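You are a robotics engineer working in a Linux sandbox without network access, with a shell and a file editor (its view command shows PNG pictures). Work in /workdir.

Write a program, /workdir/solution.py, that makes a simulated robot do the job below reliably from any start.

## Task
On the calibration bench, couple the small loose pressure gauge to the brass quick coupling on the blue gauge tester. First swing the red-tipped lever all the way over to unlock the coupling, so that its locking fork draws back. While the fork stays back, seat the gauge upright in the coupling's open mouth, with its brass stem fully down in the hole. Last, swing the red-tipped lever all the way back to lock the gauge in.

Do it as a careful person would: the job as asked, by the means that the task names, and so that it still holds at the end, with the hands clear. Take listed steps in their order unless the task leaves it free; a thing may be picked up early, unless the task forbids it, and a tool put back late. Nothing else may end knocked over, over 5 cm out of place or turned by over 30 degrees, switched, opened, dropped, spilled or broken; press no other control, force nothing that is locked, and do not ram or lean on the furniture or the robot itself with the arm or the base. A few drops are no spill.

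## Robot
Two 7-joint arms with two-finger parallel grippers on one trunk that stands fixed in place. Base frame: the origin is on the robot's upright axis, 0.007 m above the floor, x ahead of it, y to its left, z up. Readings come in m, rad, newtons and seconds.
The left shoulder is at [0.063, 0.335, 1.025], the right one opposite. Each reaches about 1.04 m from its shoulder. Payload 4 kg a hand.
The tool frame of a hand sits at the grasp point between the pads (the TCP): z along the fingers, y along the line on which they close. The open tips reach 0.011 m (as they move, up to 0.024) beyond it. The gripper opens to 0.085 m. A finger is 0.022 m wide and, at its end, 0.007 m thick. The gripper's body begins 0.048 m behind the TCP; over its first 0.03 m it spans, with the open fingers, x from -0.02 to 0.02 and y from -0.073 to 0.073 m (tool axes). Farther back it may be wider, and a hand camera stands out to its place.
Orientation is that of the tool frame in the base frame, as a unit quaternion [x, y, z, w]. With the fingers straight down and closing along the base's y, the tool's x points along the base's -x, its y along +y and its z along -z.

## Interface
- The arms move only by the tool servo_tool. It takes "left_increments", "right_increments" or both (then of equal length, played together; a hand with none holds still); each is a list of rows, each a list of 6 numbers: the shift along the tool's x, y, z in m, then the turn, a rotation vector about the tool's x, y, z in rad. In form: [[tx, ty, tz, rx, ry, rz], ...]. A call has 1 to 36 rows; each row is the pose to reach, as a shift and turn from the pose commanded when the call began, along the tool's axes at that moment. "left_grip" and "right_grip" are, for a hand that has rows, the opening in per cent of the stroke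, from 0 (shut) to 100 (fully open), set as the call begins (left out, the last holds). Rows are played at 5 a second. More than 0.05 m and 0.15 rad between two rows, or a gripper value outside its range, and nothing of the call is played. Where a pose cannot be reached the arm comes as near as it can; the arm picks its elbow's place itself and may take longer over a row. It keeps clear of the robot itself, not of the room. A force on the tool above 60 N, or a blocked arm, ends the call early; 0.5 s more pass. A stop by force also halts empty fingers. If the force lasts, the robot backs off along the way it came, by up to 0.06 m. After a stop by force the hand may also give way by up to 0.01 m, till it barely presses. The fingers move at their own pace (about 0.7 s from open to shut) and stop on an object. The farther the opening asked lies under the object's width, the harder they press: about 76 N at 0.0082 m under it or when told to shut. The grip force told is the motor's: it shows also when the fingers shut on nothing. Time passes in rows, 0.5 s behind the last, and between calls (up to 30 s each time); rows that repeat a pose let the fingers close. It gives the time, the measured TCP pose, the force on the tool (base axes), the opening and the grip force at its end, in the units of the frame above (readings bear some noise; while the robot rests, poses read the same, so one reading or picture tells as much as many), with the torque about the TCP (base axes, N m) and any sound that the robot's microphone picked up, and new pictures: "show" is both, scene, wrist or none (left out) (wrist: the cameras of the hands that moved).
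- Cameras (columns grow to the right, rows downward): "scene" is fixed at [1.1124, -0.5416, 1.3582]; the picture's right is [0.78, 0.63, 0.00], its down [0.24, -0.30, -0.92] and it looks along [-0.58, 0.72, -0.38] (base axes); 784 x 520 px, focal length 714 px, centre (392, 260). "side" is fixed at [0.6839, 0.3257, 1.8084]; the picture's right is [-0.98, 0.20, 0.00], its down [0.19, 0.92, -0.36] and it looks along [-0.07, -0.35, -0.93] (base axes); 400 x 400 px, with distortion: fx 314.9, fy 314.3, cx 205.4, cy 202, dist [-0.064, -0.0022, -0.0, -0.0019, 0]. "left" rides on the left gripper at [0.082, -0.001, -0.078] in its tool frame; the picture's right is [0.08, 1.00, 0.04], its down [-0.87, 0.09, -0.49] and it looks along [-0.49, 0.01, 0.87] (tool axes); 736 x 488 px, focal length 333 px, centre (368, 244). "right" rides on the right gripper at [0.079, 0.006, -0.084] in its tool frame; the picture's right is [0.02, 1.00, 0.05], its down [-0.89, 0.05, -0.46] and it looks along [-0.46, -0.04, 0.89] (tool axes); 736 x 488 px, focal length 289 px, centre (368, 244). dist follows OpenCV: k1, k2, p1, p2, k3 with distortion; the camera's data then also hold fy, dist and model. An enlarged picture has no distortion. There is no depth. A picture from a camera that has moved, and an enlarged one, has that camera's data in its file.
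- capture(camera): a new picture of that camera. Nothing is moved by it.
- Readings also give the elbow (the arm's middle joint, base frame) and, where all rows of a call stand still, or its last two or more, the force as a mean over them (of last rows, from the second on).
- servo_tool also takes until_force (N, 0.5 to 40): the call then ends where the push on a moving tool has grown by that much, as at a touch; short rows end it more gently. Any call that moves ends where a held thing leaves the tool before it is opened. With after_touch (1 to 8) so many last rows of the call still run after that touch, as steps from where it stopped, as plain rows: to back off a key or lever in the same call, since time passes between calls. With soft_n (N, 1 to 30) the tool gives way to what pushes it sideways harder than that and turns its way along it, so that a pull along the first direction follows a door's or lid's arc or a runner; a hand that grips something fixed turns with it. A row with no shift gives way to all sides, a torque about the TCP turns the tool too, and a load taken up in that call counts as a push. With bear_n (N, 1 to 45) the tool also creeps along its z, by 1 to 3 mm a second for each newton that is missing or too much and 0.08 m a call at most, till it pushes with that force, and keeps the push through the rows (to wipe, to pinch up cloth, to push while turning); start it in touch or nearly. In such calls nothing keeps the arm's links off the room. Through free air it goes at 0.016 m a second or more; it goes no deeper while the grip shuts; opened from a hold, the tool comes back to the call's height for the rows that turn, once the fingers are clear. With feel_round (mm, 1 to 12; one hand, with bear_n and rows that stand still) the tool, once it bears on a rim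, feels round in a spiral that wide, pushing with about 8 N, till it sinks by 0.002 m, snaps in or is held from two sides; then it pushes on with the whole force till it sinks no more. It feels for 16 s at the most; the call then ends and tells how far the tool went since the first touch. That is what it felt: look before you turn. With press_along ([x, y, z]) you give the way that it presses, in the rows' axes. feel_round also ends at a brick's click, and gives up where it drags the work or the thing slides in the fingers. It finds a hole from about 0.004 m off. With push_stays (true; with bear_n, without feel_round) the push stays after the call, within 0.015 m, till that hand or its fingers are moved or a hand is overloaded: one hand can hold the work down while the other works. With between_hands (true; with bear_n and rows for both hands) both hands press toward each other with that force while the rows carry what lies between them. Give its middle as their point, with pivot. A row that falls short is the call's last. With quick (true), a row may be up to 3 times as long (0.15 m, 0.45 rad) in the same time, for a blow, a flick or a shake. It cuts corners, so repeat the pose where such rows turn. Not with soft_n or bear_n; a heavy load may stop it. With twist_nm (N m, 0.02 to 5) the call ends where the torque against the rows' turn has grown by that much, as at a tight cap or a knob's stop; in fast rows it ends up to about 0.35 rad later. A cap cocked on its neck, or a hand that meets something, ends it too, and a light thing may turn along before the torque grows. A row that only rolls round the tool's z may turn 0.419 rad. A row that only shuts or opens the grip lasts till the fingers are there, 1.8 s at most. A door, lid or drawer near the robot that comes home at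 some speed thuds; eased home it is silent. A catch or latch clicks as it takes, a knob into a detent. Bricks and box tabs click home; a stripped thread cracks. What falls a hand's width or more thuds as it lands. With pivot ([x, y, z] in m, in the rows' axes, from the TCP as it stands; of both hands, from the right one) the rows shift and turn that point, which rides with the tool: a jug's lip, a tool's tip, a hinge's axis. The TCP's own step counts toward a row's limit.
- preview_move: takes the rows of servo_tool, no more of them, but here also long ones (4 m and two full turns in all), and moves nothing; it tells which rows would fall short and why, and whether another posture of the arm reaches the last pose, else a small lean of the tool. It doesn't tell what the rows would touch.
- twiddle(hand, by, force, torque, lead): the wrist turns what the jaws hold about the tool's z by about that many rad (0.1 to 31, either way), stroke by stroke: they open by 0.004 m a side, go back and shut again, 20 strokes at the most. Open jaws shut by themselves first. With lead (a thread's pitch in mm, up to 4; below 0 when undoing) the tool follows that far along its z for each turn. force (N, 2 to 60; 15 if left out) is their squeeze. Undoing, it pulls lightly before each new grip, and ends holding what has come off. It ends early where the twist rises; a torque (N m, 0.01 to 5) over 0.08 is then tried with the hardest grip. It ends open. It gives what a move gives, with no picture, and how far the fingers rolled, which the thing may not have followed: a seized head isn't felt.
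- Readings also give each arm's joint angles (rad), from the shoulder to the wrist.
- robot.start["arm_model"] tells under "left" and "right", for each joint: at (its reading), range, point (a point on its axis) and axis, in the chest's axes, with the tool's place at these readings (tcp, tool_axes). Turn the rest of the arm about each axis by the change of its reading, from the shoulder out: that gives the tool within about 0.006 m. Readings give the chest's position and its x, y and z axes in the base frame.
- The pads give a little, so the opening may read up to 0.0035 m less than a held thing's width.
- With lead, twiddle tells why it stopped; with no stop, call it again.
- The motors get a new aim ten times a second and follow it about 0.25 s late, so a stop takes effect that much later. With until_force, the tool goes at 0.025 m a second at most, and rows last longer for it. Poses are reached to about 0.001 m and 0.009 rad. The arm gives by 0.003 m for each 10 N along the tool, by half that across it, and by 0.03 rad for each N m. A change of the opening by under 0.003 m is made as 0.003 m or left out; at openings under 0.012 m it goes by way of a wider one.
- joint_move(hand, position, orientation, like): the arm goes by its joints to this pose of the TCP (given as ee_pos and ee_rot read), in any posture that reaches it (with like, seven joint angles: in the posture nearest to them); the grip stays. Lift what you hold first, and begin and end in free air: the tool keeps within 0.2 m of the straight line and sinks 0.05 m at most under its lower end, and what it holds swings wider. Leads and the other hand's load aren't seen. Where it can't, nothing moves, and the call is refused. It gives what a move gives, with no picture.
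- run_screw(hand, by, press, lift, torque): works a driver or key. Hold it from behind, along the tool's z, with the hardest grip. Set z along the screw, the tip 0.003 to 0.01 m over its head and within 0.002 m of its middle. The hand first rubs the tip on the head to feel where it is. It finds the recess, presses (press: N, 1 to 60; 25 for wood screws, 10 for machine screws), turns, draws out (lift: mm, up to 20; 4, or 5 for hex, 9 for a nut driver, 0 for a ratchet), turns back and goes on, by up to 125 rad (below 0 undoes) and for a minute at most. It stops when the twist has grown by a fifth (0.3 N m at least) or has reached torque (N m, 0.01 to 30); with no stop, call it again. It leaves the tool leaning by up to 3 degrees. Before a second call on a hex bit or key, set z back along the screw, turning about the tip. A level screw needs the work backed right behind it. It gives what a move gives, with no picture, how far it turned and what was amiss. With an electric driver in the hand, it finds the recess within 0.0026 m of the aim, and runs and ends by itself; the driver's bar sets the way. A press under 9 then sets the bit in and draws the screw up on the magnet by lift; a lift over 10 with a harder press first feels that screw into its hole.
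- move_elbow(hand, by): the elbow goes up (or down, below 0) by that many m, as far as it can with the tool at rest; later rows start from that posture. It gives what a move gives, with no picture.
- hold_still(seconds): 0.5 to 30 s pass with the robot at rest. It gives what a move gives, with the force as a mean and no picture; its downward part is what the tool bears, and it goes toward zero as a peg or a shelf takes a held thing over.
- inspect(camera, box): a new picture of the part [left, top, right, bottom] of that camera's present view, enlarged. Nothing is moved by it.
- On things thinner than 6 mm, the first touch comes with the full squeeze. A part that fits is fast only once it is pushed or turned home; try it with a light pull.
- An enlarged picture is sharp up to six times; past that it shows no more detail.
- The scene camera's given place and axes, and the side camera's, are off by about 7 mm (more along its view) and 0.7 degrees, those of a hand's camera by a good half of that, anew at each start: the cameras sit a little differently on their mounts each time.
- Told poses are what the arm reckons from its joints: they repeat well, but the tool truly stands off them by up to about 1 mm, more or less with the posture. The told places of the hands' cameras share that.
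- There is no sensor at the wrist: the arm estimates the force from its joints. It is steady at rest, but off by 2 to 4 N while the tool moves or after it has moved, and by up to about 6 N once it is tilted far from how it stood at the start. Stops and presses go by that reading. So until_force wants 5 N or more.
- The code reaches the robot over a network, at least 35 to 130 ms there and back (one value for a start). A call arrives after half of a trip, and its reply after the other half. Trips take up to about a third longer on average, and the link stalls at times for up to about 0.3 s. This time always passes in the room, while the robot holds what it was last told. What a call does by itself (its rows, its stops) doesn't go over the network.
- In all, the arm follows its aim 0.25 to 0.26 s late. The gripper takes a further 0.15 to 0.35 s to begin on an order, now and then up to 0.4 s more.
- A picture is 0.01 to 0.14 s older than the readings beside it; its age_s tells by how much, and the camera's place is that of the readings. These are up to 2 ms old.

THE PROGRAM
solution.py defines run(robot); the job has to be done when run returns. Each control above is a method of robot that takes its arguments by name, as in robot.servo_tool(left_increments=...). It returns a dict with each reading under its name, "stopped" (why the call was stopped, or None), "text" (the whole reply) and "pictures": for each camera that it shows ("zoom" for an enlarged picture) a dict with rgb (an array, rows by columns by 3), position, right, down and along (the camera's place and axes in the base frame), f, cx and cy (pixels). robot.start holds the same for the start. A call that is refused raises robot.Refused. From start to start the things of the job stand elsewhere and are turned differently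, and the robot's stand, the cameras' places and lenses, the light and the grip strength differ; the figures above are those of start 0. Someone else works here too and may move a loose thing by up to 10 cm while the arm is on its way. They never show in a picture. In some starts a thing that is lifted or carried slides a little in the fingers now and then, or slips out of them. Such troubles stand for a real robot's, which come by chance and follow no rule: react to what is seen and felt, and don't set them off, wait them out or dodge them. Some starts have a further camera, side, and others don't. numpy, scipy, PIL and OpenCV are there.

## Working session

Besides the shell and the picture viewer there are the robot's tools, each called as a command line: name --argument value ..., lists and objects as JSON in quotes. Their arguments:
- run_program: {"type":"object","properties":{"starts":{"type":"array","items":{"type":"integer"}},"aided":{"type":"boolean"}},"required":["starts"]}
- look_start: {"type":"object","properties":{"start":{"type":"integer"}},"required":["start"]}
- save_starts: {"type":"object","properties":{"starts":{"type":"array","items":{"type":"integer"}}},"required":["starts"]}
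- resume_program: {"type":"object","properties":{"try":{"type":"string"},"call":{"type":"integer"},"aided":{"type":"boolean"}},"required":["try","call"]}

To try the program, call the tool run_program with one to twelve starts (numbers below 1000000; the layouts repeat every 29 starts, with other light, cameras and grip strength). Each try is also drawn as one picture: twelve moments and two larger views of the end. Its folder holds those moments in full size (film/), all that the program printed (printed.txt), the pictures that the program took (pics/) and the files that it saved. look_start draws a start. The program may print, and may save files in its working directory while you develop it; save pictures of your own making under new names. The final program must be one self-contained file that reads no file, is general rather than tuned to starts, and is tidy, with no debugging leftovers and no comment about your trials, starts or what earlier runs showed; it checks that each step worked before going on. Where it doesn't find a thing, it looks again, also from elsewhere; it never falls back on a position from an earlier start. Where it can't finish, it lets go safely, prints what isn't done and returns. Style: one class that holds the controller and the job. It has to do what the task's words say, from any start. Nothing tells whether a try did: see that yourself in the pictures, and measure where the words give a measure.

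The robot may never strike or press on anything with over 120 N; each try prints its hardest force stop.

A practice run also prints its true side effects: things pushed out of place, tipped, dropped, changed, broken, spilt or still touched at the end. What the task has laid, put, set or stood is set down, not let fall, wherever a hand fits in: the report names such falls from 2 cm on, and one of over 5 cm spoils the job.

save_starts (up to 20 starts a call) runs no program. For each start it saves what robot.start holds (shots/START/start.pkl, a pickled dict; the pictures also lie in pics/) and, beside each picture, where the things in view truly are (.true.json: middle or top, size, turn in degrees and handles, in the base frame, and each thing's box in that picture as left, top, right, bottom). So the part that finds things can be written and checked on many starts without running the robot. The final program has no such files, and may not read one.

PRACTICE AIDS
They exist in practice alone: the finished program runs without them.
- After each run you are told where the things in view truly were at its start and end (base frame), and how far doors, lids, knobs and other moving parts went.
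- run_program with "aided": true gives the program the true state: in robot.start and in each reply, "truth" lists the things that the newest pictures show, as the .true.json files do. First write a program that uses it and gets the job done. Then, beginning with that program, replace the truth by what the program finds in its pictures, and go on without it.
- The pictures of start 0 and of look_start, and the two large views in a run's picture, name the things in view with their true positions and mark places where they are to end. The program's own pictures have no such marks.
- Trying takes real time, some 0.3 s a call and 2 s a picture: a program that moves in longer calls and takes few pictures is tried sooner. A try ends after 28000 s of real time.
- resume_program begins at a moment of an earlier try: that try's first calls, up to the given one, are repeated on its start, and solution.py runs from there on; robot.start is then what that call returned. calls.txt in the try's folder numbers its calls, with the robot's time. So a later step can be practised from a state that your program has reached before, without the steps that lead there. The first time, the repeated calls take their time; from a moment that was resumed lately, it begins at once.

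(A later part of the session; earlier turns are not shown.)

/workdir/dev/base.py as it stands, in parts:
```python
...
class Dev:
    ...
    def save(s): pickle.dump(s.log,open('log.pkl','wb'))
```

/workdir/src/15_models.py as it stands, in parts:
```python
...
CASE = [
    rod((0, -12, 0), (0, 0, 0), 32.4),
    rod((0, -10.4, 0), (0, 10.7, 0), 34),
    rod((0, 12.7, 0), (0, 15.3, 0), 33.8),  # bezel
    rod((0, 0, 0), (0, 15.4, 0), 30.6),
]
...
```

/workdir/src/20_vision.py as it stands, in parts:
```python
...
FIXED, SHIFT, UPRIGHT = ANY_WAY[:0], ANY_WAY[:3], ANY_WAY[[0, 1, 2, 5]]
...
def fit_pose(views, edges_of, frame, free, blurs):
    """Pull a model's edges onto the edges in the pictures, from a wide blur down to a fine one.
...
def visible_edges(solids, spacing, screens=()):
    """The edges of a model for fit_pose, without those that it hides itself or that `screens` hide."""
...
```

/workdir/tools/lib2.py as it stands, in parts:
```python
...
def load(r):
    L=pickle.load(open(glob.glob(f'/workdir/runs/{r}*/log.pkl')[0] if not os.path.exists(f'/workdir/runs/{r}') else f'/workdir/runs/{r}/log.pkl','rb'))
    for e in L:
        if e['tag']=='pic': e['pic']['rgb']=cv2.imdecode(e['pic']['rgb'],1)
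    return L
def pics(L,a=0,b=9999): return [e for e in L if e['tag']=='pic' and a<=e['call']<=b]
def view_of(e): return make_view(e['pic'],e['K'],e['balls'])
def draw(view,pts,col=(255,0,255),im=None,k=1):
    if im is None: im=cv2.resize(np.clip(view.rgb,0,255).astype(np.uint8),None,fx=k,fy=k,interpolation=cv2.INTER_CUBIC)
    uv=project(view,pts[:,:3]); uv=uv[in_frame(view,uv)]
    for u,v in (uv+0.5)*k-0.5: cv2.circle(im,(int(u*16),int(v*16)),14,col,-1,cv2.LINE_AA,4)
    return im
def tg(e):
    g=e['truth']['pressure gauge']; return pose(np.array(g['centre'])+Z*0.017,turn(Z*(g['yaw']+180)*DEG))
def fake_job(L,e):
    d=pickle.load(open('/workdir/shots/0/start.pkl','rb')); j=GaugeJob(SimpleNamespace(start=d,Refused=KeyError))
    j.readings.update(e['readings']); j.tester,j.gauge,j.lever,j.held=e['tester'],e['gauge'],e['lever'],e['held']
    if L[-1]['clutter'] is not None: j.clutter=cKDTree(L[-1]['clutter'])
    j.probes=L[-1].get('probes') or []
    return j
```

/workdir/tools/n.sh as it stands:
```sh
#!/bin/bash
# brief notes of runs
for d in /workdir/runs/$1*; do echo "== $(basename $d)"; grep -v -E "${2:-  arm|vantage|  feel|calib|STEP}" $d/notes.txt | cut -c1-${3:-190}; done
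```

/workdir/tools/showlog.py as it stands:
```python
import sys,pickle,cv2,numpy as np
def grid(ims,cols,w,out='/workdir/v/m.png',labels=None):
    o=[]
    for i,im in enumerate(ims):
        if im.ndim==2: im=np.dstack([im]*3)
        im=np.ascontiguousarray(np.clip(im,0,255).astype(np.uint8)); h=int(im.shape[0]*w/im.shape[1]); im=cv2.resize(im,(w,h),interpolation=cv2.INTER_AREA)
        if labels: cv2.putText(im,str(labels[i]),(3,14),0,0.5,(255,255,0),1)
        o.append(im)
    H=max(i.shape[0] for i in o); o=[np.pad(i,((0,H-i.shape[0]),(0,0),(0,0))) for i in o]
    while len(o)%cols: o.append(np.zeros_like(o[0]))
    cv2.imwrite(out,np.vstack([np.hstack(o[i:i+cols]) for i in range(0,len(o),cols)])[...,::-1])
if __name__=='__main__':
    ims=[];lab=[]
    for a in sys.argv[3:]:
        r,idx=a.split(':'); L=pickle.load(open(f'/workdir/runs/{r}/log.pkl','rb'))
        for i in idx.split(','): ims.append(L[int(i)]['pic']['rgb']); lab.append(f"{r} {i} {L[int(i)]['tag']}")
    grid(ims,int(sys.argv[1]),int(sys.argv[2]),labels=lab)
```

```bash
cd /workdir; cat tools/b.sh; for s in 206 207; do echo == $s; bash tools/b.sh 030_start$s "feel|elbow" 150; done; grep -h "feel" runs/030_*/notes.txt | awk '{print $5}' | sort -n | uniq -c | awk '$2<=0||$2>=80'
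```

```text
#!/bin/bash
/workdir/tools/n.sh "$1" "  arm|  elbow|vantage|  feel|calib|STEP|last look|hold|rough|fine|tester|coupling|pressed|STOP.*changed by as|seated|probe|stroke${2:+|$2}" ${3:-150}
== 206
== 030_start206
181/98 pick left 0.024 0 cost 0.895 (az -80 tilt 40 roll 0) seat (az -16 tilt 40 roll 0)
217/114 load 0.601 at [-179.3 -65.9 130.1] tilt 0.243 yaw 100.4 off [0.1 -0.2 -0.9] foot [0.1 -0.2 -0.9] | err [-0.3 0.1 0.1] tilt 0 yaw -79.0
223/119 load 0.563 at [-1.1 -0.6 212.8] tilt 0.28 yaw 164.1 off [-1.1 0.3 -8.4] foot [-1.1 0.3 -8.4] | err [-3.4 1.3 -0.1] tilt 14 yaw -16.0
236/129 held 0.525 at [-2.7 2.1 199.3] tilt 14.3 yaw 164.1 off [-2.3 0.8 -0.7] foot [14.1 -3.9 1.4] stem 0.379 | err [-2.2 0.5 -0.1] tilt 14 yaw -16.0
246/138 held 0.501 at [0.5 0.4 201.7] tilt 0.145 yaw 164.3 off [1.0 1.0 -1.5] foot [1.3 0.9 -1.5] stem 0.325 | err [-0.9 1.9 -1.1] tilt 1 yaw -16.0
253/141 load 0.379 at [1.8 -0.8 177.9] tilt 0.12 yaw 164.2 off [2.1 -0.6 9.9] foot [2.1 -0.6 9.9] | err [0.5 0.8 9.0] tilt 1 yaw -16.0
264/150 held 0.481 at [-1.6 0.6 191.7] tilt 0.187 yaw 164.2 off [-2.8 -0.2 -9.2] foot [-3.0 -0.2 -9.2] stem 0.36 | err [-2.0 0.3 -0.2] tilt 1 yaw -16.
274/159 held 0.52 at [0.0 0.6 202.2] tilt 0.251 yaw 164.3 off [1.3 1.0 -0.4] foot [1.2 1.1 -0.4] stem 0.336 | err [-1.0 1.6 -0.6] tilt 1 yaw -16.0
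285/164 load 0.355 at [-4.1 1.8 189.8] tilt 0.182 yaw 164.2 off [-5.8 1.6 21.8] foot [-5.8 1.6 21.8] | err [-6.1 3.4 21.1] tilt 1 yaw -16.0
294/173 held 0.501 at [3.4 -0.6 177.8] tilt 0.75 yaw 164.3 off [4.4 -2.4 -21.9] foot [4.7 -2.5 -21.9] stem 0.262 | err [-0.9 1.0 -0.8] tilt 2 yaw -16.
304/182 held 0.53 at [2.9 -1.0 204.0] tilt 0.301 yaw 164.2 off [-0.2 0.3 0.3] foot [-1.0 0.6 0.3] stem 0.363 | err [-1.4 1.3 -0.2] tilt 1 yaw -16.0
312/185 load 0.422 at [1.8 -0.9 174.3] tilt 0.311 yaw 164.4 off [2.1 -0.5 6.5] foot [2.1 -0.5 6.5] | err [0.5 0.3 6.1] tilt 0 yaw -16.0
315/186 SHUN left (az -16 tilt 26 roll -0)
334/190 aside 0.136 [-140.0 -120.0 68.0] (az -20 tilt 26 roll -0)
411/233 SHORT left hand would fall short: row 13, 14, 15, 16 (row 13: joint 1 at its end (1 is at the shoulder); short by 0.028 m and 0.087 rad; anoth
460/249 pick left 0.024 0 cost 0.0751 (az -20 tilt 50 roll -0) seat (az 4 tilt 50 roll -0)
474/257 LOST stopped in row 7 (left hand): the held thing left the tool; the commanded pose is now the measured one 0.0197 {'name': 'pressure gauge', 
478/259 SETBACK the gauge slipped out of the fingers
542/291 pick left 0.068 2.7 cost 6.6 (az 14 tilt 19 roll 29) seat (az 20 tilt 76 roll 133)
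561/301 load 0.544 at [-144.6 -95.9 71.3] tilt 81.5 yaw -149.1 off [-3.5 0.1 -5.4] foot [-3.5 0.1 -5.4] | err [-1.8 -0.6 -5.2] tilt 82 yaw 31.0
573/308 load 0.496 at [-1.2 -1.8 222.2] tilt 0.171 yaw 124.2 off [-1.4 -1.3 -0.3] foot [-1.4 -1.3 -0.3] | err [1.5 3.2 0.2] tilt 0 yaw -56.0
584/317 held 0.521 at [-2.5 -2.6 200.9] tilt 0.225 yaw 124.3 off [-3.6 -6.4 -1.5] foot [-3.3 -6.5 -1.5] stem 0.261 | err [-0.8 -1.8 -1.1] tilt 0 yaw -
602/326 load 0.554 at [4.4 5.3 168.4] tilt 0.443 yaw 124.3 off [3.5 4.2 1.6] foot [3.5 4.2 1.6] | err [2.5 2.6 0.5] tilt 0 yaw -55.0
== 207
== 030_start207
149/87 pick left 0.024 0 cost 0.346 (az -41 tilt 60 roll -0) seat (az -13 tilt 60 roll -0)
184/104 load 0.364 at [-120.8 -165.8 104.5] tilt 0.351 yaw 139.0 off [-9.0 8.0 -10.1] foot [-9.0 8.0 -10.1] | err [-37.9 32.3 10.1] tilt 1 yaw -42.0
184/105 SHORT left hand would fall short: row 2, 3, 4, 5, 6 (row 2: joint 1 at its end (1 is at the shoulder); short by 0.026 m and 0.0 rad; another p
210/117 load 0.413 at [-2.5 1.6 217.8] tilt 0.178 yaw 166.9 off [-3.5 0.8 -3.9] foot [-3.5 0.8 -3.9] | err [-52.6 12.2 4.3] tilt 1 yaw -14.0
222/127 held 0.127 at [-8.5 -5.4 200.4] tilt 39.4 yaw 166.7 off [-7.3 -5.7 -1.9] foot [34.9 -15.7 13.6] stem 0.0819 | err [-46.0 3.3 11.1] tilt 1 yaw 
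222/127 held 0.265 at [0.5 -0.8 241.5] tilt 45.9 yaw 166.3 off [1.1 -0.1 39.2] foot [-46.2 11.4 59.9] stem 0.0453 | err [-60.0 14.2 53.5] tilt 1 yaw -
222/127 SHUN right (az 58 tilt 66 roll -0)
232/135 held 0.114 at [20.6 8.0 191.8] tilt 41.2 yaw 166.5 off [21.0 10.7 -10.8] foot [64.3 0.2 6.0] stem 0.0874 | err [-16.8 19.4 2.1] tilt 1 yaw -15
232/135 held 0.193 at [58.4 12.6 186.3] tilt 1.7 yaw 166.5 off [58.0 19.5 -16.2] foot [59.7 19.1 -16.2] stem 0.163 | err [9.8 30.7 -7.6] tilt 1 yaw -1
232/135 SHUN right (az 49 tilt 55 roll -0)
242/143 held 0.124 at [-8.9 -5.8 202.8] tilt 38.0 yaw 166.5 off [-7.5 -6.1 0.6] foot [33.1 -15.9 15.0] stem 0.0623 | err [-46.0 2.4 13.6] tilt 1 yaw -
242/143 held 0.124 at [-8.9 -5.8 202.8] tilt 38.0 yaw 166.5 off [-7.5 -6.1 0.6] foot [33.1 -15.9 15.0] stem 0.0623 | err [-46.0 2.4 13.6] tilt 1 yaw -
242/143 SHUN right (az 58 tilt 66 roll -0)
254/152 held 0.152 at [-14.6 -7.3 205.7] tilt 38.7 yaw 166.5 off [-13.0 -8.6 3.6] foot [28.4 -18.5 18.5] stem 0.0781 | err [-51.1 -0.1 15.8] tilt 1 ya
254/152 held 0.186 at [9.0 3.4 241.6] tilt 61.3 yaw 166.4 off [9.2 4.8 39.5] foot [-48.7 18.7 74.8] stem 0.0287 | err [-53.8 19.2 56.8] tilt 1 yaw -15
254/152 SHUN right (az 58 tilt 77 roll -0)
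266/160 held 0.0846 at [-9.3 -5.7 201.7] tilt 39.2 yaw 166.5 off [-8.1 -6.3 -0.5] foot [33.8 -16.4 14.9] stem 0.0953 | err [-46.0 2.3 12.2] tilt 1 yaw
266/160 held 0.179 at [53.7 7.2 192.4] tilt 16.2 yaw 166.5 off [53.1 13.7 -9.8] foot [71.6 9.2 -7.1] stem 0.0572 | err [9.3 23.7 -0.3] tilt 1 yaw -15.
266/160 SHUN right (az 50 tilt 55 roll -0)
276/168 held 0.0826 at [11.7 1.5 191.8] tilt 35.6 yaw 166.5 off [11.8 3.0 -9.6] foot [50.3 -6.2 3.1] stem 0.0709 | err [-27.8 12.4 3.0] tilt 1 yaw -15
276/168 held 0.185 at [54.5 9.2 191.1] tilt 10.1 yaw 166.5 off [53.4 15.6 -10.2] foot [65.0 12.8 -9.2] stem 0.0776 | err [7.1 26.6 -0.5] tilt 1 yaw -1
276/168 SHUN right (az 49 tilt 66 roll 0)
279/169 SHUN left (az -13 tilt 60 roll -0)
296/172 aside 0.205 [-110.0 -160.0 68.0] (az -20 tilt 60 roll 0)
383/222 pick left 0.024 0 cost 0.173 (az -21 tilt 80 roll -0) seat (az 7 tilt 80 roll -0)
418/239 load 0.602 at [-67.2 -180.7 127.5] tilt 0.365 yaw 159.3 off [0.5 -0.1 -0.7] foot [0.5 -0.1 -0.7] | err [-0.4 -1.2 -0.9] tilt 0 yaw -21.0
428/244 load 0.623 at [1.7 -0.7 222.4] tilt 0.194 yaw -173.6 off [0.4 0.1 -0.3] foot [0.4 0.1 -0.3] | err [-0.5 -0.4 -1.0] tilt 0 yaw 6.0
447/255 held 0.486 at [0.5 0.9 200.8] tilt 0.463 yaw -173.7 off [-0.6 2.9 1.6] foot [-0.9 2.9 1.6] stem 0.292 | err [-1.2 2.4 1.2] tilt 1 yaw 6.0
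458/260 load 0.328 at [-10.4 0.1 172.8] tilt 0.303 yaw -173.7 off [-11.4 -1.3 5.2] foot [-11.4 -1.3 5.2] | err [-12.8 1.3 6.1] tilt 0 yaw 6.0
      2 -6.0
     10 -4.0
     10 -2.0
     10 0
     10 80.0
     10 82.0
     10 84.0
      2 86.0
```

```bash
cd /workdir; sed -n '/^149\/87/,/^222\/127/p' runs/030_start207/notes.txt | cut -c1-220; echo; grep -E "pressed|load|held" runs/030_start206/notes.txt | cut -c1-200; ls runs/030_start206/pics | tr '\n' ' '; cat tools/lib2.py; cat dev/dbg.py
```

```text
149/87 coupling 0.458 [911.1 77.9 853.5] 6.6 err [-2.8 1.2 -0.5] 0.844 lever 1.0 0.953 true 0
149/87 STEP seating the gauge
149/87 pick left 0.024 0 cost 0.346 (az -41 tilt 60 roll -0) seat (az -13 tilt 60 roll -0)
166/91   arm right [-0.1 -0.2 0.0 1.5 -0.0 1.0 0.0] elbow z 144.0 off 0.118 0.272
176/97   elbow left 0.0504 [3.0 -0.7 2.4 1.6 1.9 0.2 -1.5] 134.8 1.7
179/99   elbow left 0.107 [3.1 -1.2 1.9 1.3 1.9 0.4 -0.9] 117.3 1.5
179/99   arm left [3.1 -1.2 1.9 1.3 1.9 0.4 -0.9] elbow z 117.3 off 1.5 0.293
179/100 last look 4 0.555 [1.9 2.7 0.8]
183/102 hold 0.024 42.0 [1.2 -3.6 -0.7] [-25.7 26.2 21.1]
184/104 load 0.364 at [-120.8 -165.8 104.5] tilt 0.351 yaw 139.0 off [-9.0 8.0 -10.1] foot [-9.0 8.0 -10.1] | err [-37.9 32.3 10.1] tilt 1 yaw -42.0
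184/105 SHORT left hand would fall short: row 2, 3, 4, 5, 6 (row 2: joint 1 at its end (1 is at the shoulder); short by 0.026 m and 0.0 rad; another posture of the arm reaches the last pose) [3.1 -1.4 1.6 1.2 1.9 0.7 -0.
190/107   elbow left 0.18 [3.0 -0.6 2.5 1.6 1.6 0.2 -1.3] 138.3 0.99
202/111   arm left [-0.2 -0.2 0.0 1.5 -0.0 1.0 0.0] elbow z 144.0 off 0.365 0.31
210/116   arm left [0.2 0.9 -0.2 0.9 0.5 0.4 -0.4] elbow z 129.7 off 1.1 0.411
210/117 load 0.413 at [-2.5 1.6 217.8] tilt 0.178 yaw 166.9 off [-3.5 0.8 -3.9] foot [-3.5 0.8 -3.9] | err [-52.6 12.2 4.3] tilt 1 yaw -14.0
212/118 vantage right 24.4 36.0 0.27 cost 0.0016 0.00419
218/122   arm right [0.8 0.7 0.5 1.7 0.5 -0.4 -0.8] elbow z 135.7 off 2.4 0.252
218/123 vantage right 72.4 36.0 0.432 cost 2.2 3.0
222/126   arm right [-0.1 0.9 0.3 0.9 1.7 -1.4 -1.5] elbow z 129.0 off 1.0 0.355
222/127 coupling 0.454 [911.3 78.2 853.9] 6.6 err [-2.5 1.4 -0.1] 0.844 lever 1.0 1 true 0

217/114 load 0.601 at [-179.3 -65.9 130.1] tilt 0.243 yaw 100.4 off [0.1 -0.2 -0.9] foot [0.1 -0.2 -0.9] | err [-0.3 0.1 0.1] tilt 0 yaw -79.0
223/119 load 0.563 at [-1.1 -0.6 212.8] tilt 0.28 yaw 164.1 off [-1.1 0.3 -8.4] foot [-1.1 0.3 -8.4] | err [-3.4 1.3 -0.1] tilt 14 yaw -16.0
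236/129 held 0.525 at [-2.7 2.1 199.3] tilt 14.3 yaw 164.1 off [-2.3 0.8 -0.7] foot [14.1 -3.9 1.4] stem 0.379 | err [-2.2 0.5 -0.1] tilt 14 yaw -16.0
246/138 held 0.501 at [0.5 0.4 201.7] tilt 0.145 yaw 164.3 off [1.0 1.0 -1.5] foot [1.3 0.9 -1.5] stem 0.325 | err [-0.9 1.9 -1.1] tilt 1 yaw -16.0
253/140 pressed [-0.3 -0.0 0.0] [-0.5 0.4 1.2] [0.8 0.1 1.0]
253/141 load 0.379 at [1.8 -0.8 177.9] tilt 0.12 yaw 164.2 off [2.1 -0.6 9.9] foot [2.1 -0.6 9.9] | err [0.5 0.8 9.0] tilt 1 yaw -16.0
264/150 held 0.481 at [-1.6 0.6 191.7] tilt 0.187 yaw 164.2 off [-2.8 -0.2 -9.2] foot [-3.0 -0.2 -9.2] stem 0.36 | err [-2.0 0.3 -0.2] tilt 1 yaw -16.0
274/159 held 0.52 at [0.0 0.6 202.2] tilt 0.251 yaw 164.3 off [1.3 1.0 -0.4] foot [1.2 1.1 -0.4] stem 0.336 | err [-1.0 1.6 -0.6] tilt 1 yaw -16.0
278/161 pressed [-0.4 -0.6 20.0] [-0.4 -0.5 1.3] [0.8 0.1 1.0]
285/163 pressed [1.5 -0.1 0.0] [-1.1 0.8 2.0] [0.8 0.1 1.0]
285/164 load 0.355 at [-4.1 1.8 189.8] tilt 0.182 yaw 164.2 off [-5.8 1.6 21.8] foot [-5.8 1.6 21.8] | err [-6.1 3.4 21.1] tilt 1 yaw -16.0
294/173 held 0.501 at [3.4 -0.6 177.8] tilt 0.75 yaw 164.3 off [4.4 -2.4 -21.9] foot [4.7 -2.5 -21.9] stem 0.262 | err [-0.9 1.0 -0.8] tilt 2 yaw -16.0
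304/182 held 0.53 at [2.9 -1.0 204.0] tilt 0.301 yaw 164.2 off [-0.2 0.3 0.3] foot [-1.0 0.6 0.3] stem 0.363 | err [-1.4 1.3 -0.2] tilt 1 yaw -16.0
312/184 pressed [-0.3 -0.2 -0.2] [-0.8 1.8 1.3] [0.8 0.1 1.0]
312/185 load 0.422 at [1.8 -0.9 174.3] tilt 0.311 yaw 164.4 off [2.1 -0.5 6.5] foot [2.1 -0.5 6.5] | err [0.5 0.3 6.1] tilt 0 yaw -16.0
474/257 LOST stopped in row 7 (left hand): the held thing left the tool; the commanded pose is now the measured one 0.0197 {'name': 'pressure gauge', 'centre': [0.694, 0.021, 0.862], 'size': [0.068, 0
561/301 load 0.544 at [-144.6 -95.9 71.3] tilt 81.5 yaw -149.1 off [-3.5 0.1 -5.4] foot [-3.5 0.1 -5.4] | err [-1.8 -0.6 -5.2] tilt 82 yaw 31.0
573/308 load 0.496 at [-1.2 -1.8 222.2] tilt 0.171 yaw 124.2 off [-1.4 -1.3 -0.3] foot [-1.4 -1.3 -0.3] | err [1.5 3.2 0.2] tilt 0 yaw -56.0
584/317 held 0.521 at [-2.5 -2.6 200.9] tilt 0.225 yaw 124.3 off [-3.6 -6.4 -1.5] foot [-3.3 -6.5 -1.5] stem 0.261 | err [-0.8 -1.8 -1.1] tilt 0 yaw -56.0
589/319 pressed [-0.3 0.4 18.6] [-1.6 2.8 2.9] [0.8 0.1 1.0]
592/321 pressed [1.7 0.3 18.6] [-1.2 1.1 4.2] [0.8 0.1 1.0]
596/323 pressed [-1.6 -0.5 18.7] [-1.0 0.8 4.0] [0.8 0.1 1.0]
602/325 pressed [0.5 1.3 -1.2] [-1.0 1.1 4.3] [0.8 0.1 1.0]
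602/326 load 0.554 at [4.4 5.3 168.4] tilt 0.443 yaw 124.3 off [3.5 4.2 1.6] foot [3.5 4.2 1.6] | err [2.5 2.6 0.5] tilt 0 yaw -55.0
000_left.json 000_left.png 000_right.json 000_right.png 000_scene.json 000_scene.png 000_side.json 000_side.png 005_zoom.json 005_zoom.png 006_zoom.json 006_zoom.png 007_zoom.json 007_zoom.png 008_zoom.json 008_zoom.png 009_left.json 009_left.png 010_right.json 010_right.png 016_right.json 016_right.png 019_right.json 019_right.png 024_right.json 024_right.png 027_right.json 027_right.png 032_right.json 032_right.png 037_zoom.json 037_zoom.png 042_zoom.json 042_zoom.png 048_zoom.json 048_zoom.png 056_zoom.json 056_zoom.png 069_zoom.json 069_zoom.png 081_zoom.json 081_zoom.png 101_zoom.json 101_zoom.png 114_zoom.json 114_zoom.png 120_zoom.json 120_zoom.png 135_zoom.json 135_zoom.png 139_zoom.json 139_zoom.png 145_zoom.json 145_zoom.png 151_zoom.json 151_zoom.png 156_zoom.json 156_zoom.png 161_zoom.json 161_zoom.png 165_zoom.json 165_zoom.png 169_zoom.json 169_zoom.png 174_zoom.json 174_zoom.png 179_zoom.json 179_zoom.png 184_zoom.json 184_zoom.png 188_zoom.json 188_zoom.png 194_zoom.json 194_zoom.png 199_zoom.json 199_zoom.png 204_zoom.json 204_zoom.png 209_zoom.json 209_zoom.png 213_zoom.json 213_zoom.png 217_zoom.json 217_zoom.png 239_zoom.json 239_zoom.png 244_zoom.json 244_zoom.png 254_left.json 254_left.png 257_left.json 257_left.png 261_left.json 261_left.png 264_left.json 264_left.png 268_left.json 268_left.png 281_zoom.json 281_zoom.png 287_zoom.json 287_zoom.png 292_zoom.json 292_zoom.png 308_left.json 308_left.png 311_left.json 311_left.png 315_left.json 315_left.png 319_left.json 319_left.png 322_left.json 322_left.png 326_zoom.json 326_zoom.png 332_zoom.json 332_zoom.png 338_zoom.json 338_zoom.png 343_zoom.json 343_zoom.png 350_zoom.json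 350_zoom.png 356_zoom.json 356_zoom.png 359_zoom.json 359_zoom.png 369_zoom.json 369_zoom.png 379_zoom.json 379_zoom.png 384_zoom.json 384_zoom.png 394_zoom.json 394_zoom.png 412_zoom.json 412_zoom.png 425_zoom.json 425_zoom.png 430_zoom.json 430_zoom.png import glob,pickle,sys,time,os
sys.path.insert(0,'/workdir/tools')
from showlog import grid
for _f in sorted(glob.glob('/workdir/src/*.py')): exec(compile(open(_f).read(),_f,'exec'))
exec(open('/workdir/dev/dbg.py').read().replace("open('notes.txt', 'w')","sys.stdout"))
np.set_printoptions(precision=4,suppress=True,linewidth=170)
def load(r):
    L=pickle.load(open(glob.glob(f'/workdir/runs/{r}*/log.pkl')[0] if not os.path.exists(f'/workdir/runs/{r}') else f'/workdir/runs/{r}/log.pkl','rb'))
    for e in L:
        if e['tag']=='pic': e['pic']['rgb']=cv2.imdecode(e['pic']['rgb'],1)
    return L
def pics(L,a=0,b=9999): return [e for e in L if e['tag']=='pic' and a<=e['call']<=b]
def view_of(e): return make_view(e['pic'],e['K'],e['balls'])
def draw(view,pts,col=(255,0,255),im=None,k=1):
    if im is None: im=cv2.resize(np.clip(view.rgb,0,255).astype(np.uint8),None,fx=k,fy=k,interpolation=cv2.INTER_CUBIC)
    uv=project(view,pts[:,:3]); uv=uv[in_frame(view,uv)]
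    for u,v in (uv+0.5)*k-0.5: cv2.circle(im,(int(u*16),int(v*16)),14,col,-1,cv2.LINE_AA,4)
    return im
def tg(e):
    g=e['truth']['pressure gauge']; return pose(np.array(g['centre'])+Z*0.017,turn(Z*(g['yaw']+180)*DEG))
def fake_job(L,e):
    d=pickle.load(open('/workdir/shots/0/start.pkl','rb')); j=GaugeJob(SimpleNamespace(start=d,Refused=KeyError))
    j.readings.update(e['readings']); j.tester,j.gauge,j.lever,j.held=e['tester'],e['gauge'],e['lever'],e['held']
    if L[-1]['clutter'] is not None: j.clutter=cKDTree(L[-1]['clutter'])
    j.probes=L[-1].get('probes') or []
    return j


# ---- dev only
import pickle, time, traceback
LOG, TRUTH, STATE = [], {}, {'t': 0, 'calls': 0}
NOTES = open('notes.txt', 'w')
def fmt(a):
    if isinstance(a, (float, np.floating)): return f'{a:.3g}' if abs(a) < 1 else f'{a:.1f}'
    if isinstance(a, (np.ndarray, list, tuple)) and np.ndim(a) == 1: return '[' + ' '.join(f'{x:.1f}' for x in a) + ']'
    if isinstance(a, np.ndarray) and a.ndim == 0: return fmt(float(a))
    return str(a)
def note(*a):
    print(f"{STATE['t']:.0f}/{STATE['calls']}", *map(fmt, a), file=NOTES, flush=True)
def describe(T):
    z = T[:3, 2]; az, tilt = heading(z), np.arccos(-z[2]); R = tool_axes(az, tilt).T @ T[:3, :3]
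    return f'(az {az/DEG:.0f} tilt {tilt/DEG:.0f} roll {heading(R[:,0])/DEG:.0f})'
class watched:
    def __init__(s, r):
        s.r = r; s.start = r.start; s.Refused = r.Refused; s.see(r.start)
    def see(s, rep):
        for t in rep.get('truth') or []: TRUTH[t['name']] = dict(t, t=STATE['calls'])
        STATE['t'] = rep.get('t', STATE['t']); return rep
    def __getattr__(s, k):
        def f(**kw):
            STATE['calls'] += 1
            return s.see(getattr(s.r, k)(**kw))
        return f
def true_tester():
    tr = TRUTH
    if 'gauge comparator test port' not in tr or 'gauge comparator port lock' not in tr: return None
    P = np.array(tr['gauge comparator test port']['top']); ey = -unit(np.array(tr['gauge comparator port lock']['axis'])); return pose(P - Z * 0.1, np.c_[np.cross(ey, Z), ey, Z])
def true_lever(): return TRUTH.get('gauge comparator port lock', {}).get('now')
def note_tester(tag, T, share, lever=None, red=None):
    T0 = true_tester(); e = () if T0 is None or T is None else ('err', (inverse(T0) @ T)[:3, 3] * 1000, rotvec_of(inverse(T0) @ T)[2] / DEG)
    note(tag, share, *(() if T is None else (T[:3, 3] * 1000, heading(T[:3, 0]) / DEG)), *e, *(() if lever is None else ('lever', lever / DEG, red, 'true', true_lever())))
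    LOG.append(dict(tag=tag, frame=T))
def note_gauge(tag, job, G, share, ref=None, stem=None):
    if G is None: return note(tag, None)
    a = [tag, share, 'at', apply(inverse(job.tester), G[:3, 3]) * 1000, 'tilt', np.arccos(np.clip(G[2, 2], -1, 1)) / DEG, 'yaw', heading(G[:3, 0]) / DEG]
    if ref is not None: a += ['off', (G - ref)[:3, 3] * 1000, 'foot', (apply(G, -Z * .068) - apply(ref, -Z * .068)) * 1000]
    if stem is not None: a += ['stem', stem]
    g = TRUTH.get('pressure gauge')
    if g: a += ['| err', (apply(G, -Z * 0.017) - g['centre']) * 1000, 'tilt', g.get('tilt'), 'yaw', g['yaw']]
    note(*a); LOG.append(dict(tag=tag, frame=G))
def note_lever(job, hand, felt, r):
    L = lever_frame(job.tester, felt[-1])
    note('  feel', felt[-1] / DEG, 'aim', r / DEG + np.sign(r - .7) * 2 * (len(felt) - 1), 'true', true_lever(), 'F', L[:3, :3].T @ job.readings[f'{hand}_ft_force'], 'M', L[:3, :3].T @ job.readings[f'{hand}_torque'])
def note_arm(job, hand, goal):
    off, ang = gap_between(job.tool(hand), goal)
    note('  arm', hand, job.readings[f'{hand}_joint angles'], 'elbow z', job.readings[f'{hand}_elbow'][2] * 100, 'off', off * 1000, ang / DEG)
def note_picture(job, hand, pic):
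    p = dict(pic); p['rgb'] = cv2.imencode('.png', pic['rgb'])[1]
    LOG.append(dict(tag='pic', cam=hand, pic=p, K=job.correction[hand], balls=np.vstack([job.hand_in_room(h) for h in HANDS]), truth=dict(TRUTH), call=STATE['calls'],
                    readings={k: v for k, v in job.readings.items() if k not in ('pictures', 'text', 'truth')}, tester=job.tester, gauge=job.gauge, lever=job.lever, held=job.held))
    STATE['job'] = job
def save_log():
    job = STATE.get('job')
    LOG.append(dict(tag='end', probes=job and job.probes, clutter=None if job is None or job.clutter is None else job.clutter.data))
    pickle.dump(LOG, open('log.pkl', 'wb'))
_run = run
def run(robot):
    try: _run(robot)
    except Exception:
        traceback.print_exc(); note(traceback.format_exc()); save_log(); raise
```

```bash
cd /workdir; cat src/20_vision.py; cat > /tmp/a.py <<'EOF'
exec(open('/workdir/tools/lib2.py').read())
L=load('030_start206')
ims=[]
for c in (119,141,164,185):
    e=pics(L,c,c)[0]; v=view_of(e); j=fake_job(L,e)
    tool=j.tool(e['held'].hand)
    G=tg(e)
    ed=visible_edges(CASE,0.002)
    s,sh=fit_pose([v],ed,G,tool[:3,[0,2]].T@SHIFT,(0.003,0.002,0.001,0.0005))
    print(c,sh,(s-G)[:3,3]*1000)
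    im=draw(v,ed(v,G)[0] if isinstance(ed(v,G),tuple) else ed(v,G)) if 0 else np.clip(v.rgb,0,255).astype(np.uint8)
    ims.append(im)
from PIL import Image
Image.fromarray(np.vstack([np.hstack([cv2.resize(i,(736,488)) for i in ims[:2]]),np.hstack([cv2.resize(i,(736,488)) for i in ims[2:]])])).save('/tmp/a.png')
EOF
python3 /tmp/a.py
```

```text
# ---------------------------------------------------------------- pictures

# Ways in which a fit may move a model: rows of a shift and a turn, in base axes.
ANY_WAY = np.eye(6)
FIXED, SHIFT, UPRIGHT = ANY_WAY[:0], ANY_WAY[:3], ANY_WAY[[0, 1, 2, 5]]


def balanced(rgb):
    """The picture without its colour cast."""
    pixels = rgb[::4, ::4].reshape(-1, 3) + 1.0
    gain = np.ones(3)
    for limit in (0.4, 0.2):
        even = pixels * gain
        grey = pixels[(even.min(1) > (1 - limit) * even.max(1)) & (pixels.max(1) < 245)]
        if len(grey) > 200:
            gain = 1 / np.median(grey / grey.mean(1, keepdims=True), axis=0)
    return np.minimum(rgb * gain, 255 * gain.min()).astype(np.float32)


def make_view(picture, correction, robot_balls=()):
    """A picture with its camera's corrected pose, its gradients, colours and what the robot hides."""
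    rgb = balanced(picture["rgb"])
    smooth = cv2.GaussianBlur(rgb, (0, 0), 0.8)
    hue, saturation, value = cv2.split(cv2.cvtColor(smooth / 255, cv2.COLOR_RGB2HSV))
    saturation[value < 0.15] = 0
    frame = camera_pose(picture) @ correction
    view = SimpleNamespace(
        rgb=rgb, smooth=smooth, slopes=[cv2.Sobel(smooth, cv2.CV_32F, dx, 1 - dx) / 8 for dx in (1, 0)],
        brass=(hue > 27) & (hue < 62) & (saturation > 0.32),
        blue=(hue > 195) & (hue < 240) & (saturation > 0.22),
        pale=(hue > 190) & (hue < 240) & (saturation > 0.09),
        red=((hue > 340) | (hue < 14)) & (saturation > 0.32),
        frame=frame, eye=frame[:3, 3], f=picture["f"], size=np.array(rgb.shape[1::-1]),
        centre=np.array([picture["cx"], picture["cy"]]) - 0.5,
        free_depth=np.full(rgb.shape[:2], 9, np.float32))
    for ball in sorted(robot_balls, key=lambda ball: -depth_in(view, ball[:3])):
        depth = depth_in(view, ball[:3])
        if depth > 1.5 * ball[3]:
            cv2.circle(view.free_depth, np.rint(project(view, ball[:3])).astype(int),
                       round(view.f * ball[3] / depth), float(depth), -1)
    return view


def camera_pose(picture):
    axes = np.column_stack([picture["right"], picture["down"], picture["along"]])
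    return pose(picture["position"], Rotation.from_matrix(axes).as_matrix())


def project(view, points):
    local = (points - view.eye) @ view.frame[:3, :3]
    return view.centre + view.f * local[..., :2] / np.maximum(local[..., 2:], 1e-3)


def depth_in(view, points):
    return (points - view.eye) @ view.frame[:3, 2]


def ray_through(view, pixels):
    flat = (np.asarray(pixels) - view.centre) / view.f
    return unit(np.concatenate([flat, np.ones_like(flat[..., :1])], -1) @ view.frame[:3, :3].T)


def in_frame(view, pixels, border=2):
    return ((pixels >= border) & (pixels <= view.size - 1 - border)).all(-1)


def sight_of(view, points):
    """Where points lie in a view, as an index into its arrays, and which of them it shows."""
    pixels = project(view, points)
    column, row = np.moveaxis(np.clip(pixels + 0.5, 0, view.size - 1).astype(int), -1, 0)
    return (row, column), in_frame(view, pixels) & (depth_in(view, points) < view.free_depth[row, column])


def colour_share(views, colour, points):
    """For each group of points (the last axis but one), the share that is seen in this colour."""
    hits, count = 0, 1
    for view in views:
        where, shown = sight_of(view, points)
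        hits, count = hits + (getattr(view, colour)[where] & shown).sum(-1), count + shown.sum(-1)
    return hits / count


def brass_rays(view, height, least, most):
    """Rays through the brass spots that would be `least` to `most` m wide at this height."""
    mask = cv2.morphologyEx(view.brass.astype(np.uint8), cv2.MORPH_CLOSE, np.ones((3, 3)))
    _, _, stats, centres = cv2.connectedComponentsWithStats(mask)
    rays = ray_through(view, centres[1:])
    width = np.sqrt(stats[1:, 4]) * depth_in(view, at_height(view, rays, height)) / view.f
    return rays[(width > least) & (width < most)]


def at_height(view, rays, height):
    return view.eye + rays * (height - view.eye[2]) / np.minimum(rays[..., 2:], -1e-3)


def edges_near(view, edges, reach):
    """For each model edge point, the picture's edges that run the same way within `reach` m."""
    pixels = project(view, edges[:, :3])
    along = project(view, edges[:, :3] + edges[:, 3:] * 1e-4) - pixels
    scale = view.f / np.maximum(depth_in(view, edges[:, :3]), 1e-3)
    keep = sight_of(view, edges[:, :3])[1] & (np.linalg.norm(along, axis=1) > 0.25e-4 * scale)
    if not keep.any():
        return None
    points, pixels, along, scale = edges[keep, :3], pixels[keep], unit(along[keep]), scale[keep]
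    across = along[:, ::-1] * [1, -1]
    half = int(np.clip(reach * np.median(scale), 4, 90))
    where = (pixels[:, None] + np.arange(-half, half + 1)[:, None] * across[:, None]).astype(np.float32)
    du, dv = (cv2.remap(slope, where, None, cv2.INTER_LINEAR) for slope in view.slopes)
    step = np.linalg.norm(du * across[:, :1, None] + dv * across[:, 1:, None], axis=2)
    aligned = step ** 2 / ((du ** 2 + dv ** 2).sum(2) + 1e-6)
    before, at, after = step[:, :-2], step[:, 1:-1], step[:, 2:]
    strength = (at >= before) * (at > after) * at ** 2 / (at ** 2 + 60) * aligned[:, 1:-1] ** 6
    offset = np.arange(1 - half, half) + (before - after) / np.minimum(2 * (before + after - 2 * at), -1e-6)
    best = np.argsort(-strength, axis=1)[:, :7]
    return SimpleNamespace(view=view, points=points, pixels=pixels, across=across, scale=scale,
                           offset=np.take_along_axis(offset, best, 1),
                           strength=np.take_along_axis(strength, best, 1))


def fit_pose(views, edges_of, frame, free, blurs):
    """Pull a model's edges onto the edges in the pictures, from a wide blur down to a fine one.

    Returns the pose, moved only in the `free` ways, and the share of the model's edges that the pictures bear out.
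    """
    share = 0.0
    for blur in blurs:
        matches = [edges_near(view, edges_of(frame, view), 3 * blur) for view in views]
        matches = [match for match in matches if match]
        if not matches:
            return frame, 0.0
        first = inverse(frame)
        for _ in range(8 if len(free) else 1):
            normal, pull, support = np.eye(len(free)) * 2 / blur ** 2, np.zeros(len(free)), []
            for m in matches:
                points = apply(frame @ first, m.points)
                pixels = project(m.view, points)
                slope = np.column_stack([((project(m.view, points + axis * 1e-5) - pixels)
                                          * m.across).sum(1) * 1e5 for axis in (X, Y, Z)])
                slope = np.hstack([slope, np.cross(points - frame[:3, 3], slope) * 20]) @ free.T
                miss = m.offset - ((pixels - m.pixels) * m.across).sum(1, keepdims=True)
                width = np.maximum(blur * m.scale, 0.7)
                vote = m.strength * np.exp(-0.5 * (miss / width[:, None]) ** 2)
                weight = vote / (vote.sum(1, keepdims=True) + 0.3) / width[:, None] ** 2
                normal += slope.T @ (slope * weight.sum(1, keepdims=True))
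                pull += slope.T @ (weight * miss).sum(1)
                support.append(vote.max(1))
            change = 1.5 * np.linalg.solve(normal, pull) @ free
            frame = pose(frame[:3, 3] + change[:3], turn(change[3:] * 20) @ frame[:3, :3])
        share = np.concatenate([*support, np.zeros(10)]).mean()
    return frame, share


def best_of(fits):
    return max(fits, key=lambda fit: fit[1], default=(None, 0.0))


def aligned(views, edges_of, frame):
    """The views, each shifted so that it shows the model exactly where `frame` says."""
    shifted_views = []
    for view in views:
        nudges = grid_of((-0.0012, 0, 0.0012), (-0.0012, 0, 0.0012), 0) @ view.frame[:3, :3].T
        seen, _ = best_of([fit_pose([view], edges_of, shifted(frame, nudge), SHIFT, (0.001, 0.0005, 0.0003))
                           for nudge in nudges])
        points = edges_of(frame, view)[:, :3]
        miss = project(view, apply(seen @ inverse(frame), points)) - project(view, points)
        centre = view.centre + miss.sum(0) / max(len(miss), 1)
        shifted_views.append(SimpleNamespace(**{**vars(view), "centre": centre}))
    return shifted_views


def visible_edges(solids, spacing, screens=()):
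    """The edges of a model for fit_pose, without those that it hides itself or that `screens` hide."""
    def edges_of(frame, view):
        there = placed(frame, solids)
        edges = outline(there, view.eye, spacing)
        edges = edges[sight_of(view, edges[:, :3])[1]]
        return edges[in_sight(edges[:, :3], view.eye, [*there, *screens])]
    return edges_of
119 0.46834504103430447 [-3.6131  1.0309 -0.4066]
141 0.44138913932701906 [-0.3246  0.102   4.7396]
164 0.43423882114888235 [-0.2712  0.0727  5.2125]
185 0.46693970239869154 [0.0462 0.0081 3.7347]
```

View /tmp/a.png

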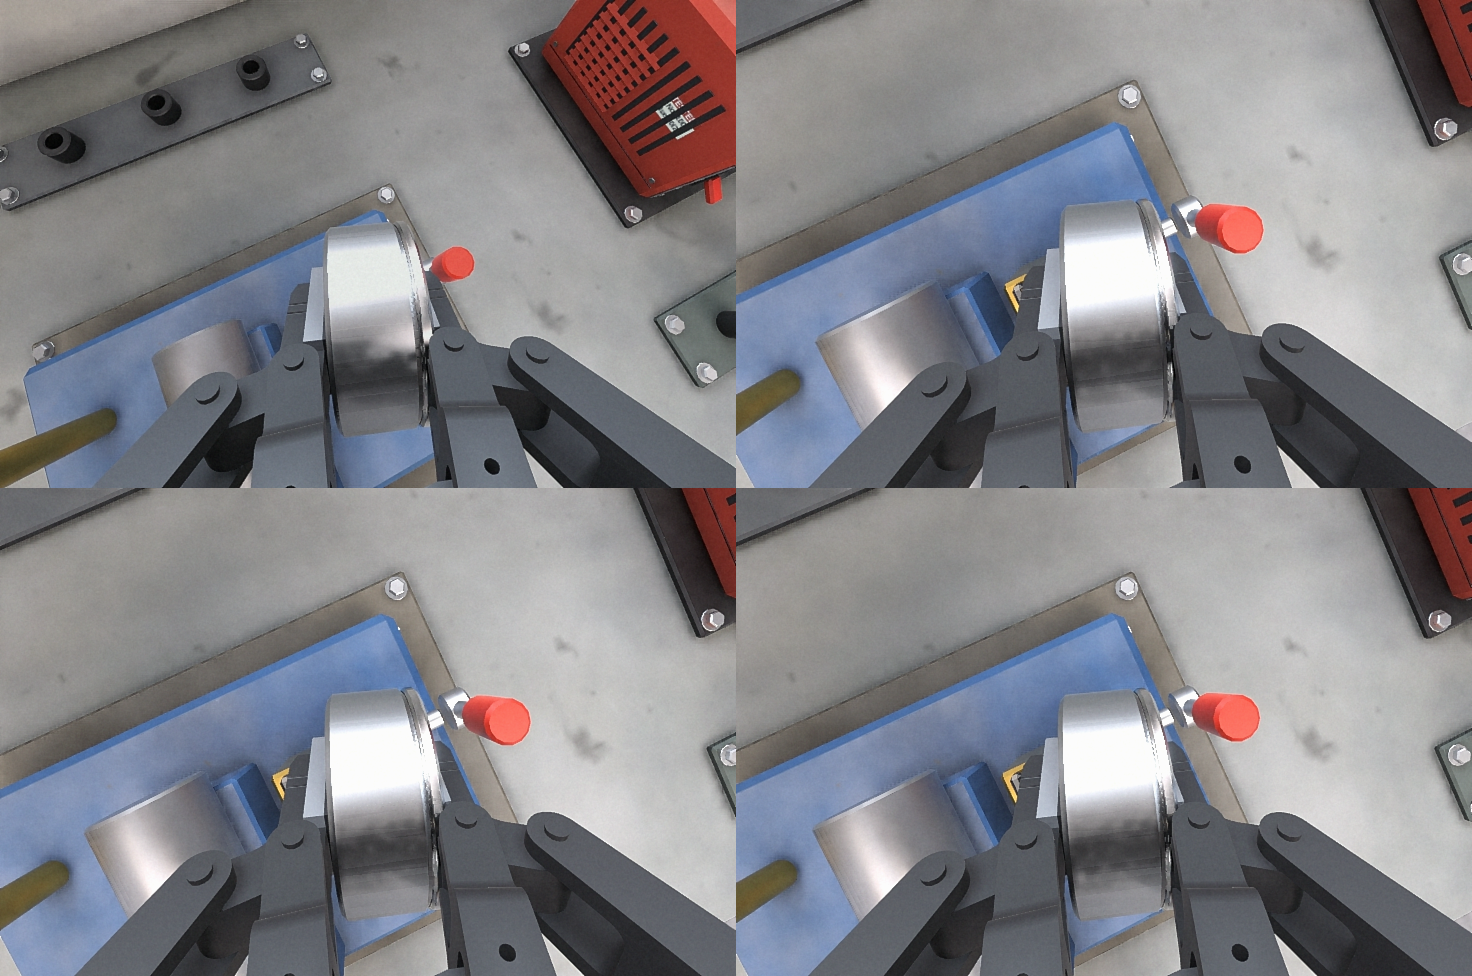

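```bash
cd /workdir; cat > /tmp/a.py <<'EOF'
import glob,re,numpy as np
n=0
for f in sorted(glob.glob('/workdir/runs/0[23]*/notes.txt')):
    prev=''
    for l in open(f):
        m=re.match(r'(\S+) load (\S+) .*off \[(.*?)\].*err \[(.*?)\] tilt (\S+)',l)
        if m:
            n+=1
            off=np.array(m[3].split(),float); err=np.array(m[4].split(),float)
            if np.linalg.norm(off)>6 or np.linalg.norm(err)>6: print(f.split('/')[3],m[1],'PRESS' if 'pressed' in prev else '     ',m[2],off,err,m[5])
        prev=l
print(n)
EOF
python3 /tmp/a.py; sed -n '/^1[23][0-9]\//,/^149\/87/p' runs/030_start207/notes.txt | tail -12 | cut -c1-200
```

```text
028_start52 201/110       0.561 [  0.9  -0.4 -11.2] [-0.3  0.1  0.4] 2
030_start201 252/123 PRESS 0.364 [-6.3 -0.7  4. ] [-6.9  2.   4.7] 0
030_start204 190/100       0.466 [-0.4  0.  -7.1] [-0.6 -0.  -0.5] 1
030_start206 223/119       0.563 [-1.1  0.3 -8.4] [-3.4  1.3 -0.1] 14
030_start206 253/141 PRESS 0.379 [ 2.1 -0.6  9.9] [0.5 0.8 9. ] 1
030_start206 285/164 PRESS 0.355 [-5.8  1.6 21.8] [-6.1  3.4 21.1] 1
030_start206 312/185 PRESS 0.422 [ 2.1 -0.5  6.5] [0.5 0.3 6.1] 0
030_start206 561/301       0.544 [-3.5  0.1 -5.4] [-1.8 -0.6 -5.2] 82
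030_start207 184/104       0.364 [ -9.    8.  -10.1] [-37.9  32.3  10.1] 1
030_start207 210/117       0.413 [-3.5  0.8 -3.9] [-52.6  12.2   4.3] 1
030_start207 458/260 PRESS 0.328 [-11.4  -1.3   5.2] [-12.8   1.3   6.1] 0
95
125/71   arm right [0.6 1.0 0.1 1.4 2.6 1.0 -2.9] elbow z 124.1 off 1.1 0.147
125/72 last look 3 0.571 [-1.0 -1.2 -1.0]
130/74 hold 0.0176 71.4 [0.5 1.2 4.8] [0.5 -0.0 0.1]
134/75   feel -0.161 aim 0 true 1.9 F [1.8 -2.0 3.3] M [-0.0 0.4 -0.2]
135/76   feel -2.1 aim -2.0 true -0 F [0.2 -3.1 1.9] M [0.0 0.1 -0.3]
136/77   feel -2.4 aim -4.0 true -0 F [-3.5 -4.4 3.5] M [-0.1 0.2 0.3]
137/78   feel -2.8 aim -6.0 true -0 F [-10.8 -6.4 2.9] M [0.2 0.2 -0.1]
142/80 vantage right 24.4 36.0 0.27 cost 0.0016 0.00414
144/82   arm right [0.9 0.7 0.8 1.7 0.7 -0.5 -1.0] elbow z 133.8 off 1.4 0.195
144/83 vantage right 72.4 36.0 0.432 cost 2.2 3.0
149/86   arm right [-0.0 0.9 0.6 0.9 1.5 -1.5 -1.5] elbow z 127.7 off 0.414 0.333
149/87 coupling 0.458 [911.1 77.9 853.5] 6.6 err [-2.8 1.2 -0.5] 0.844 lever 1.0 0.953 true 0
```

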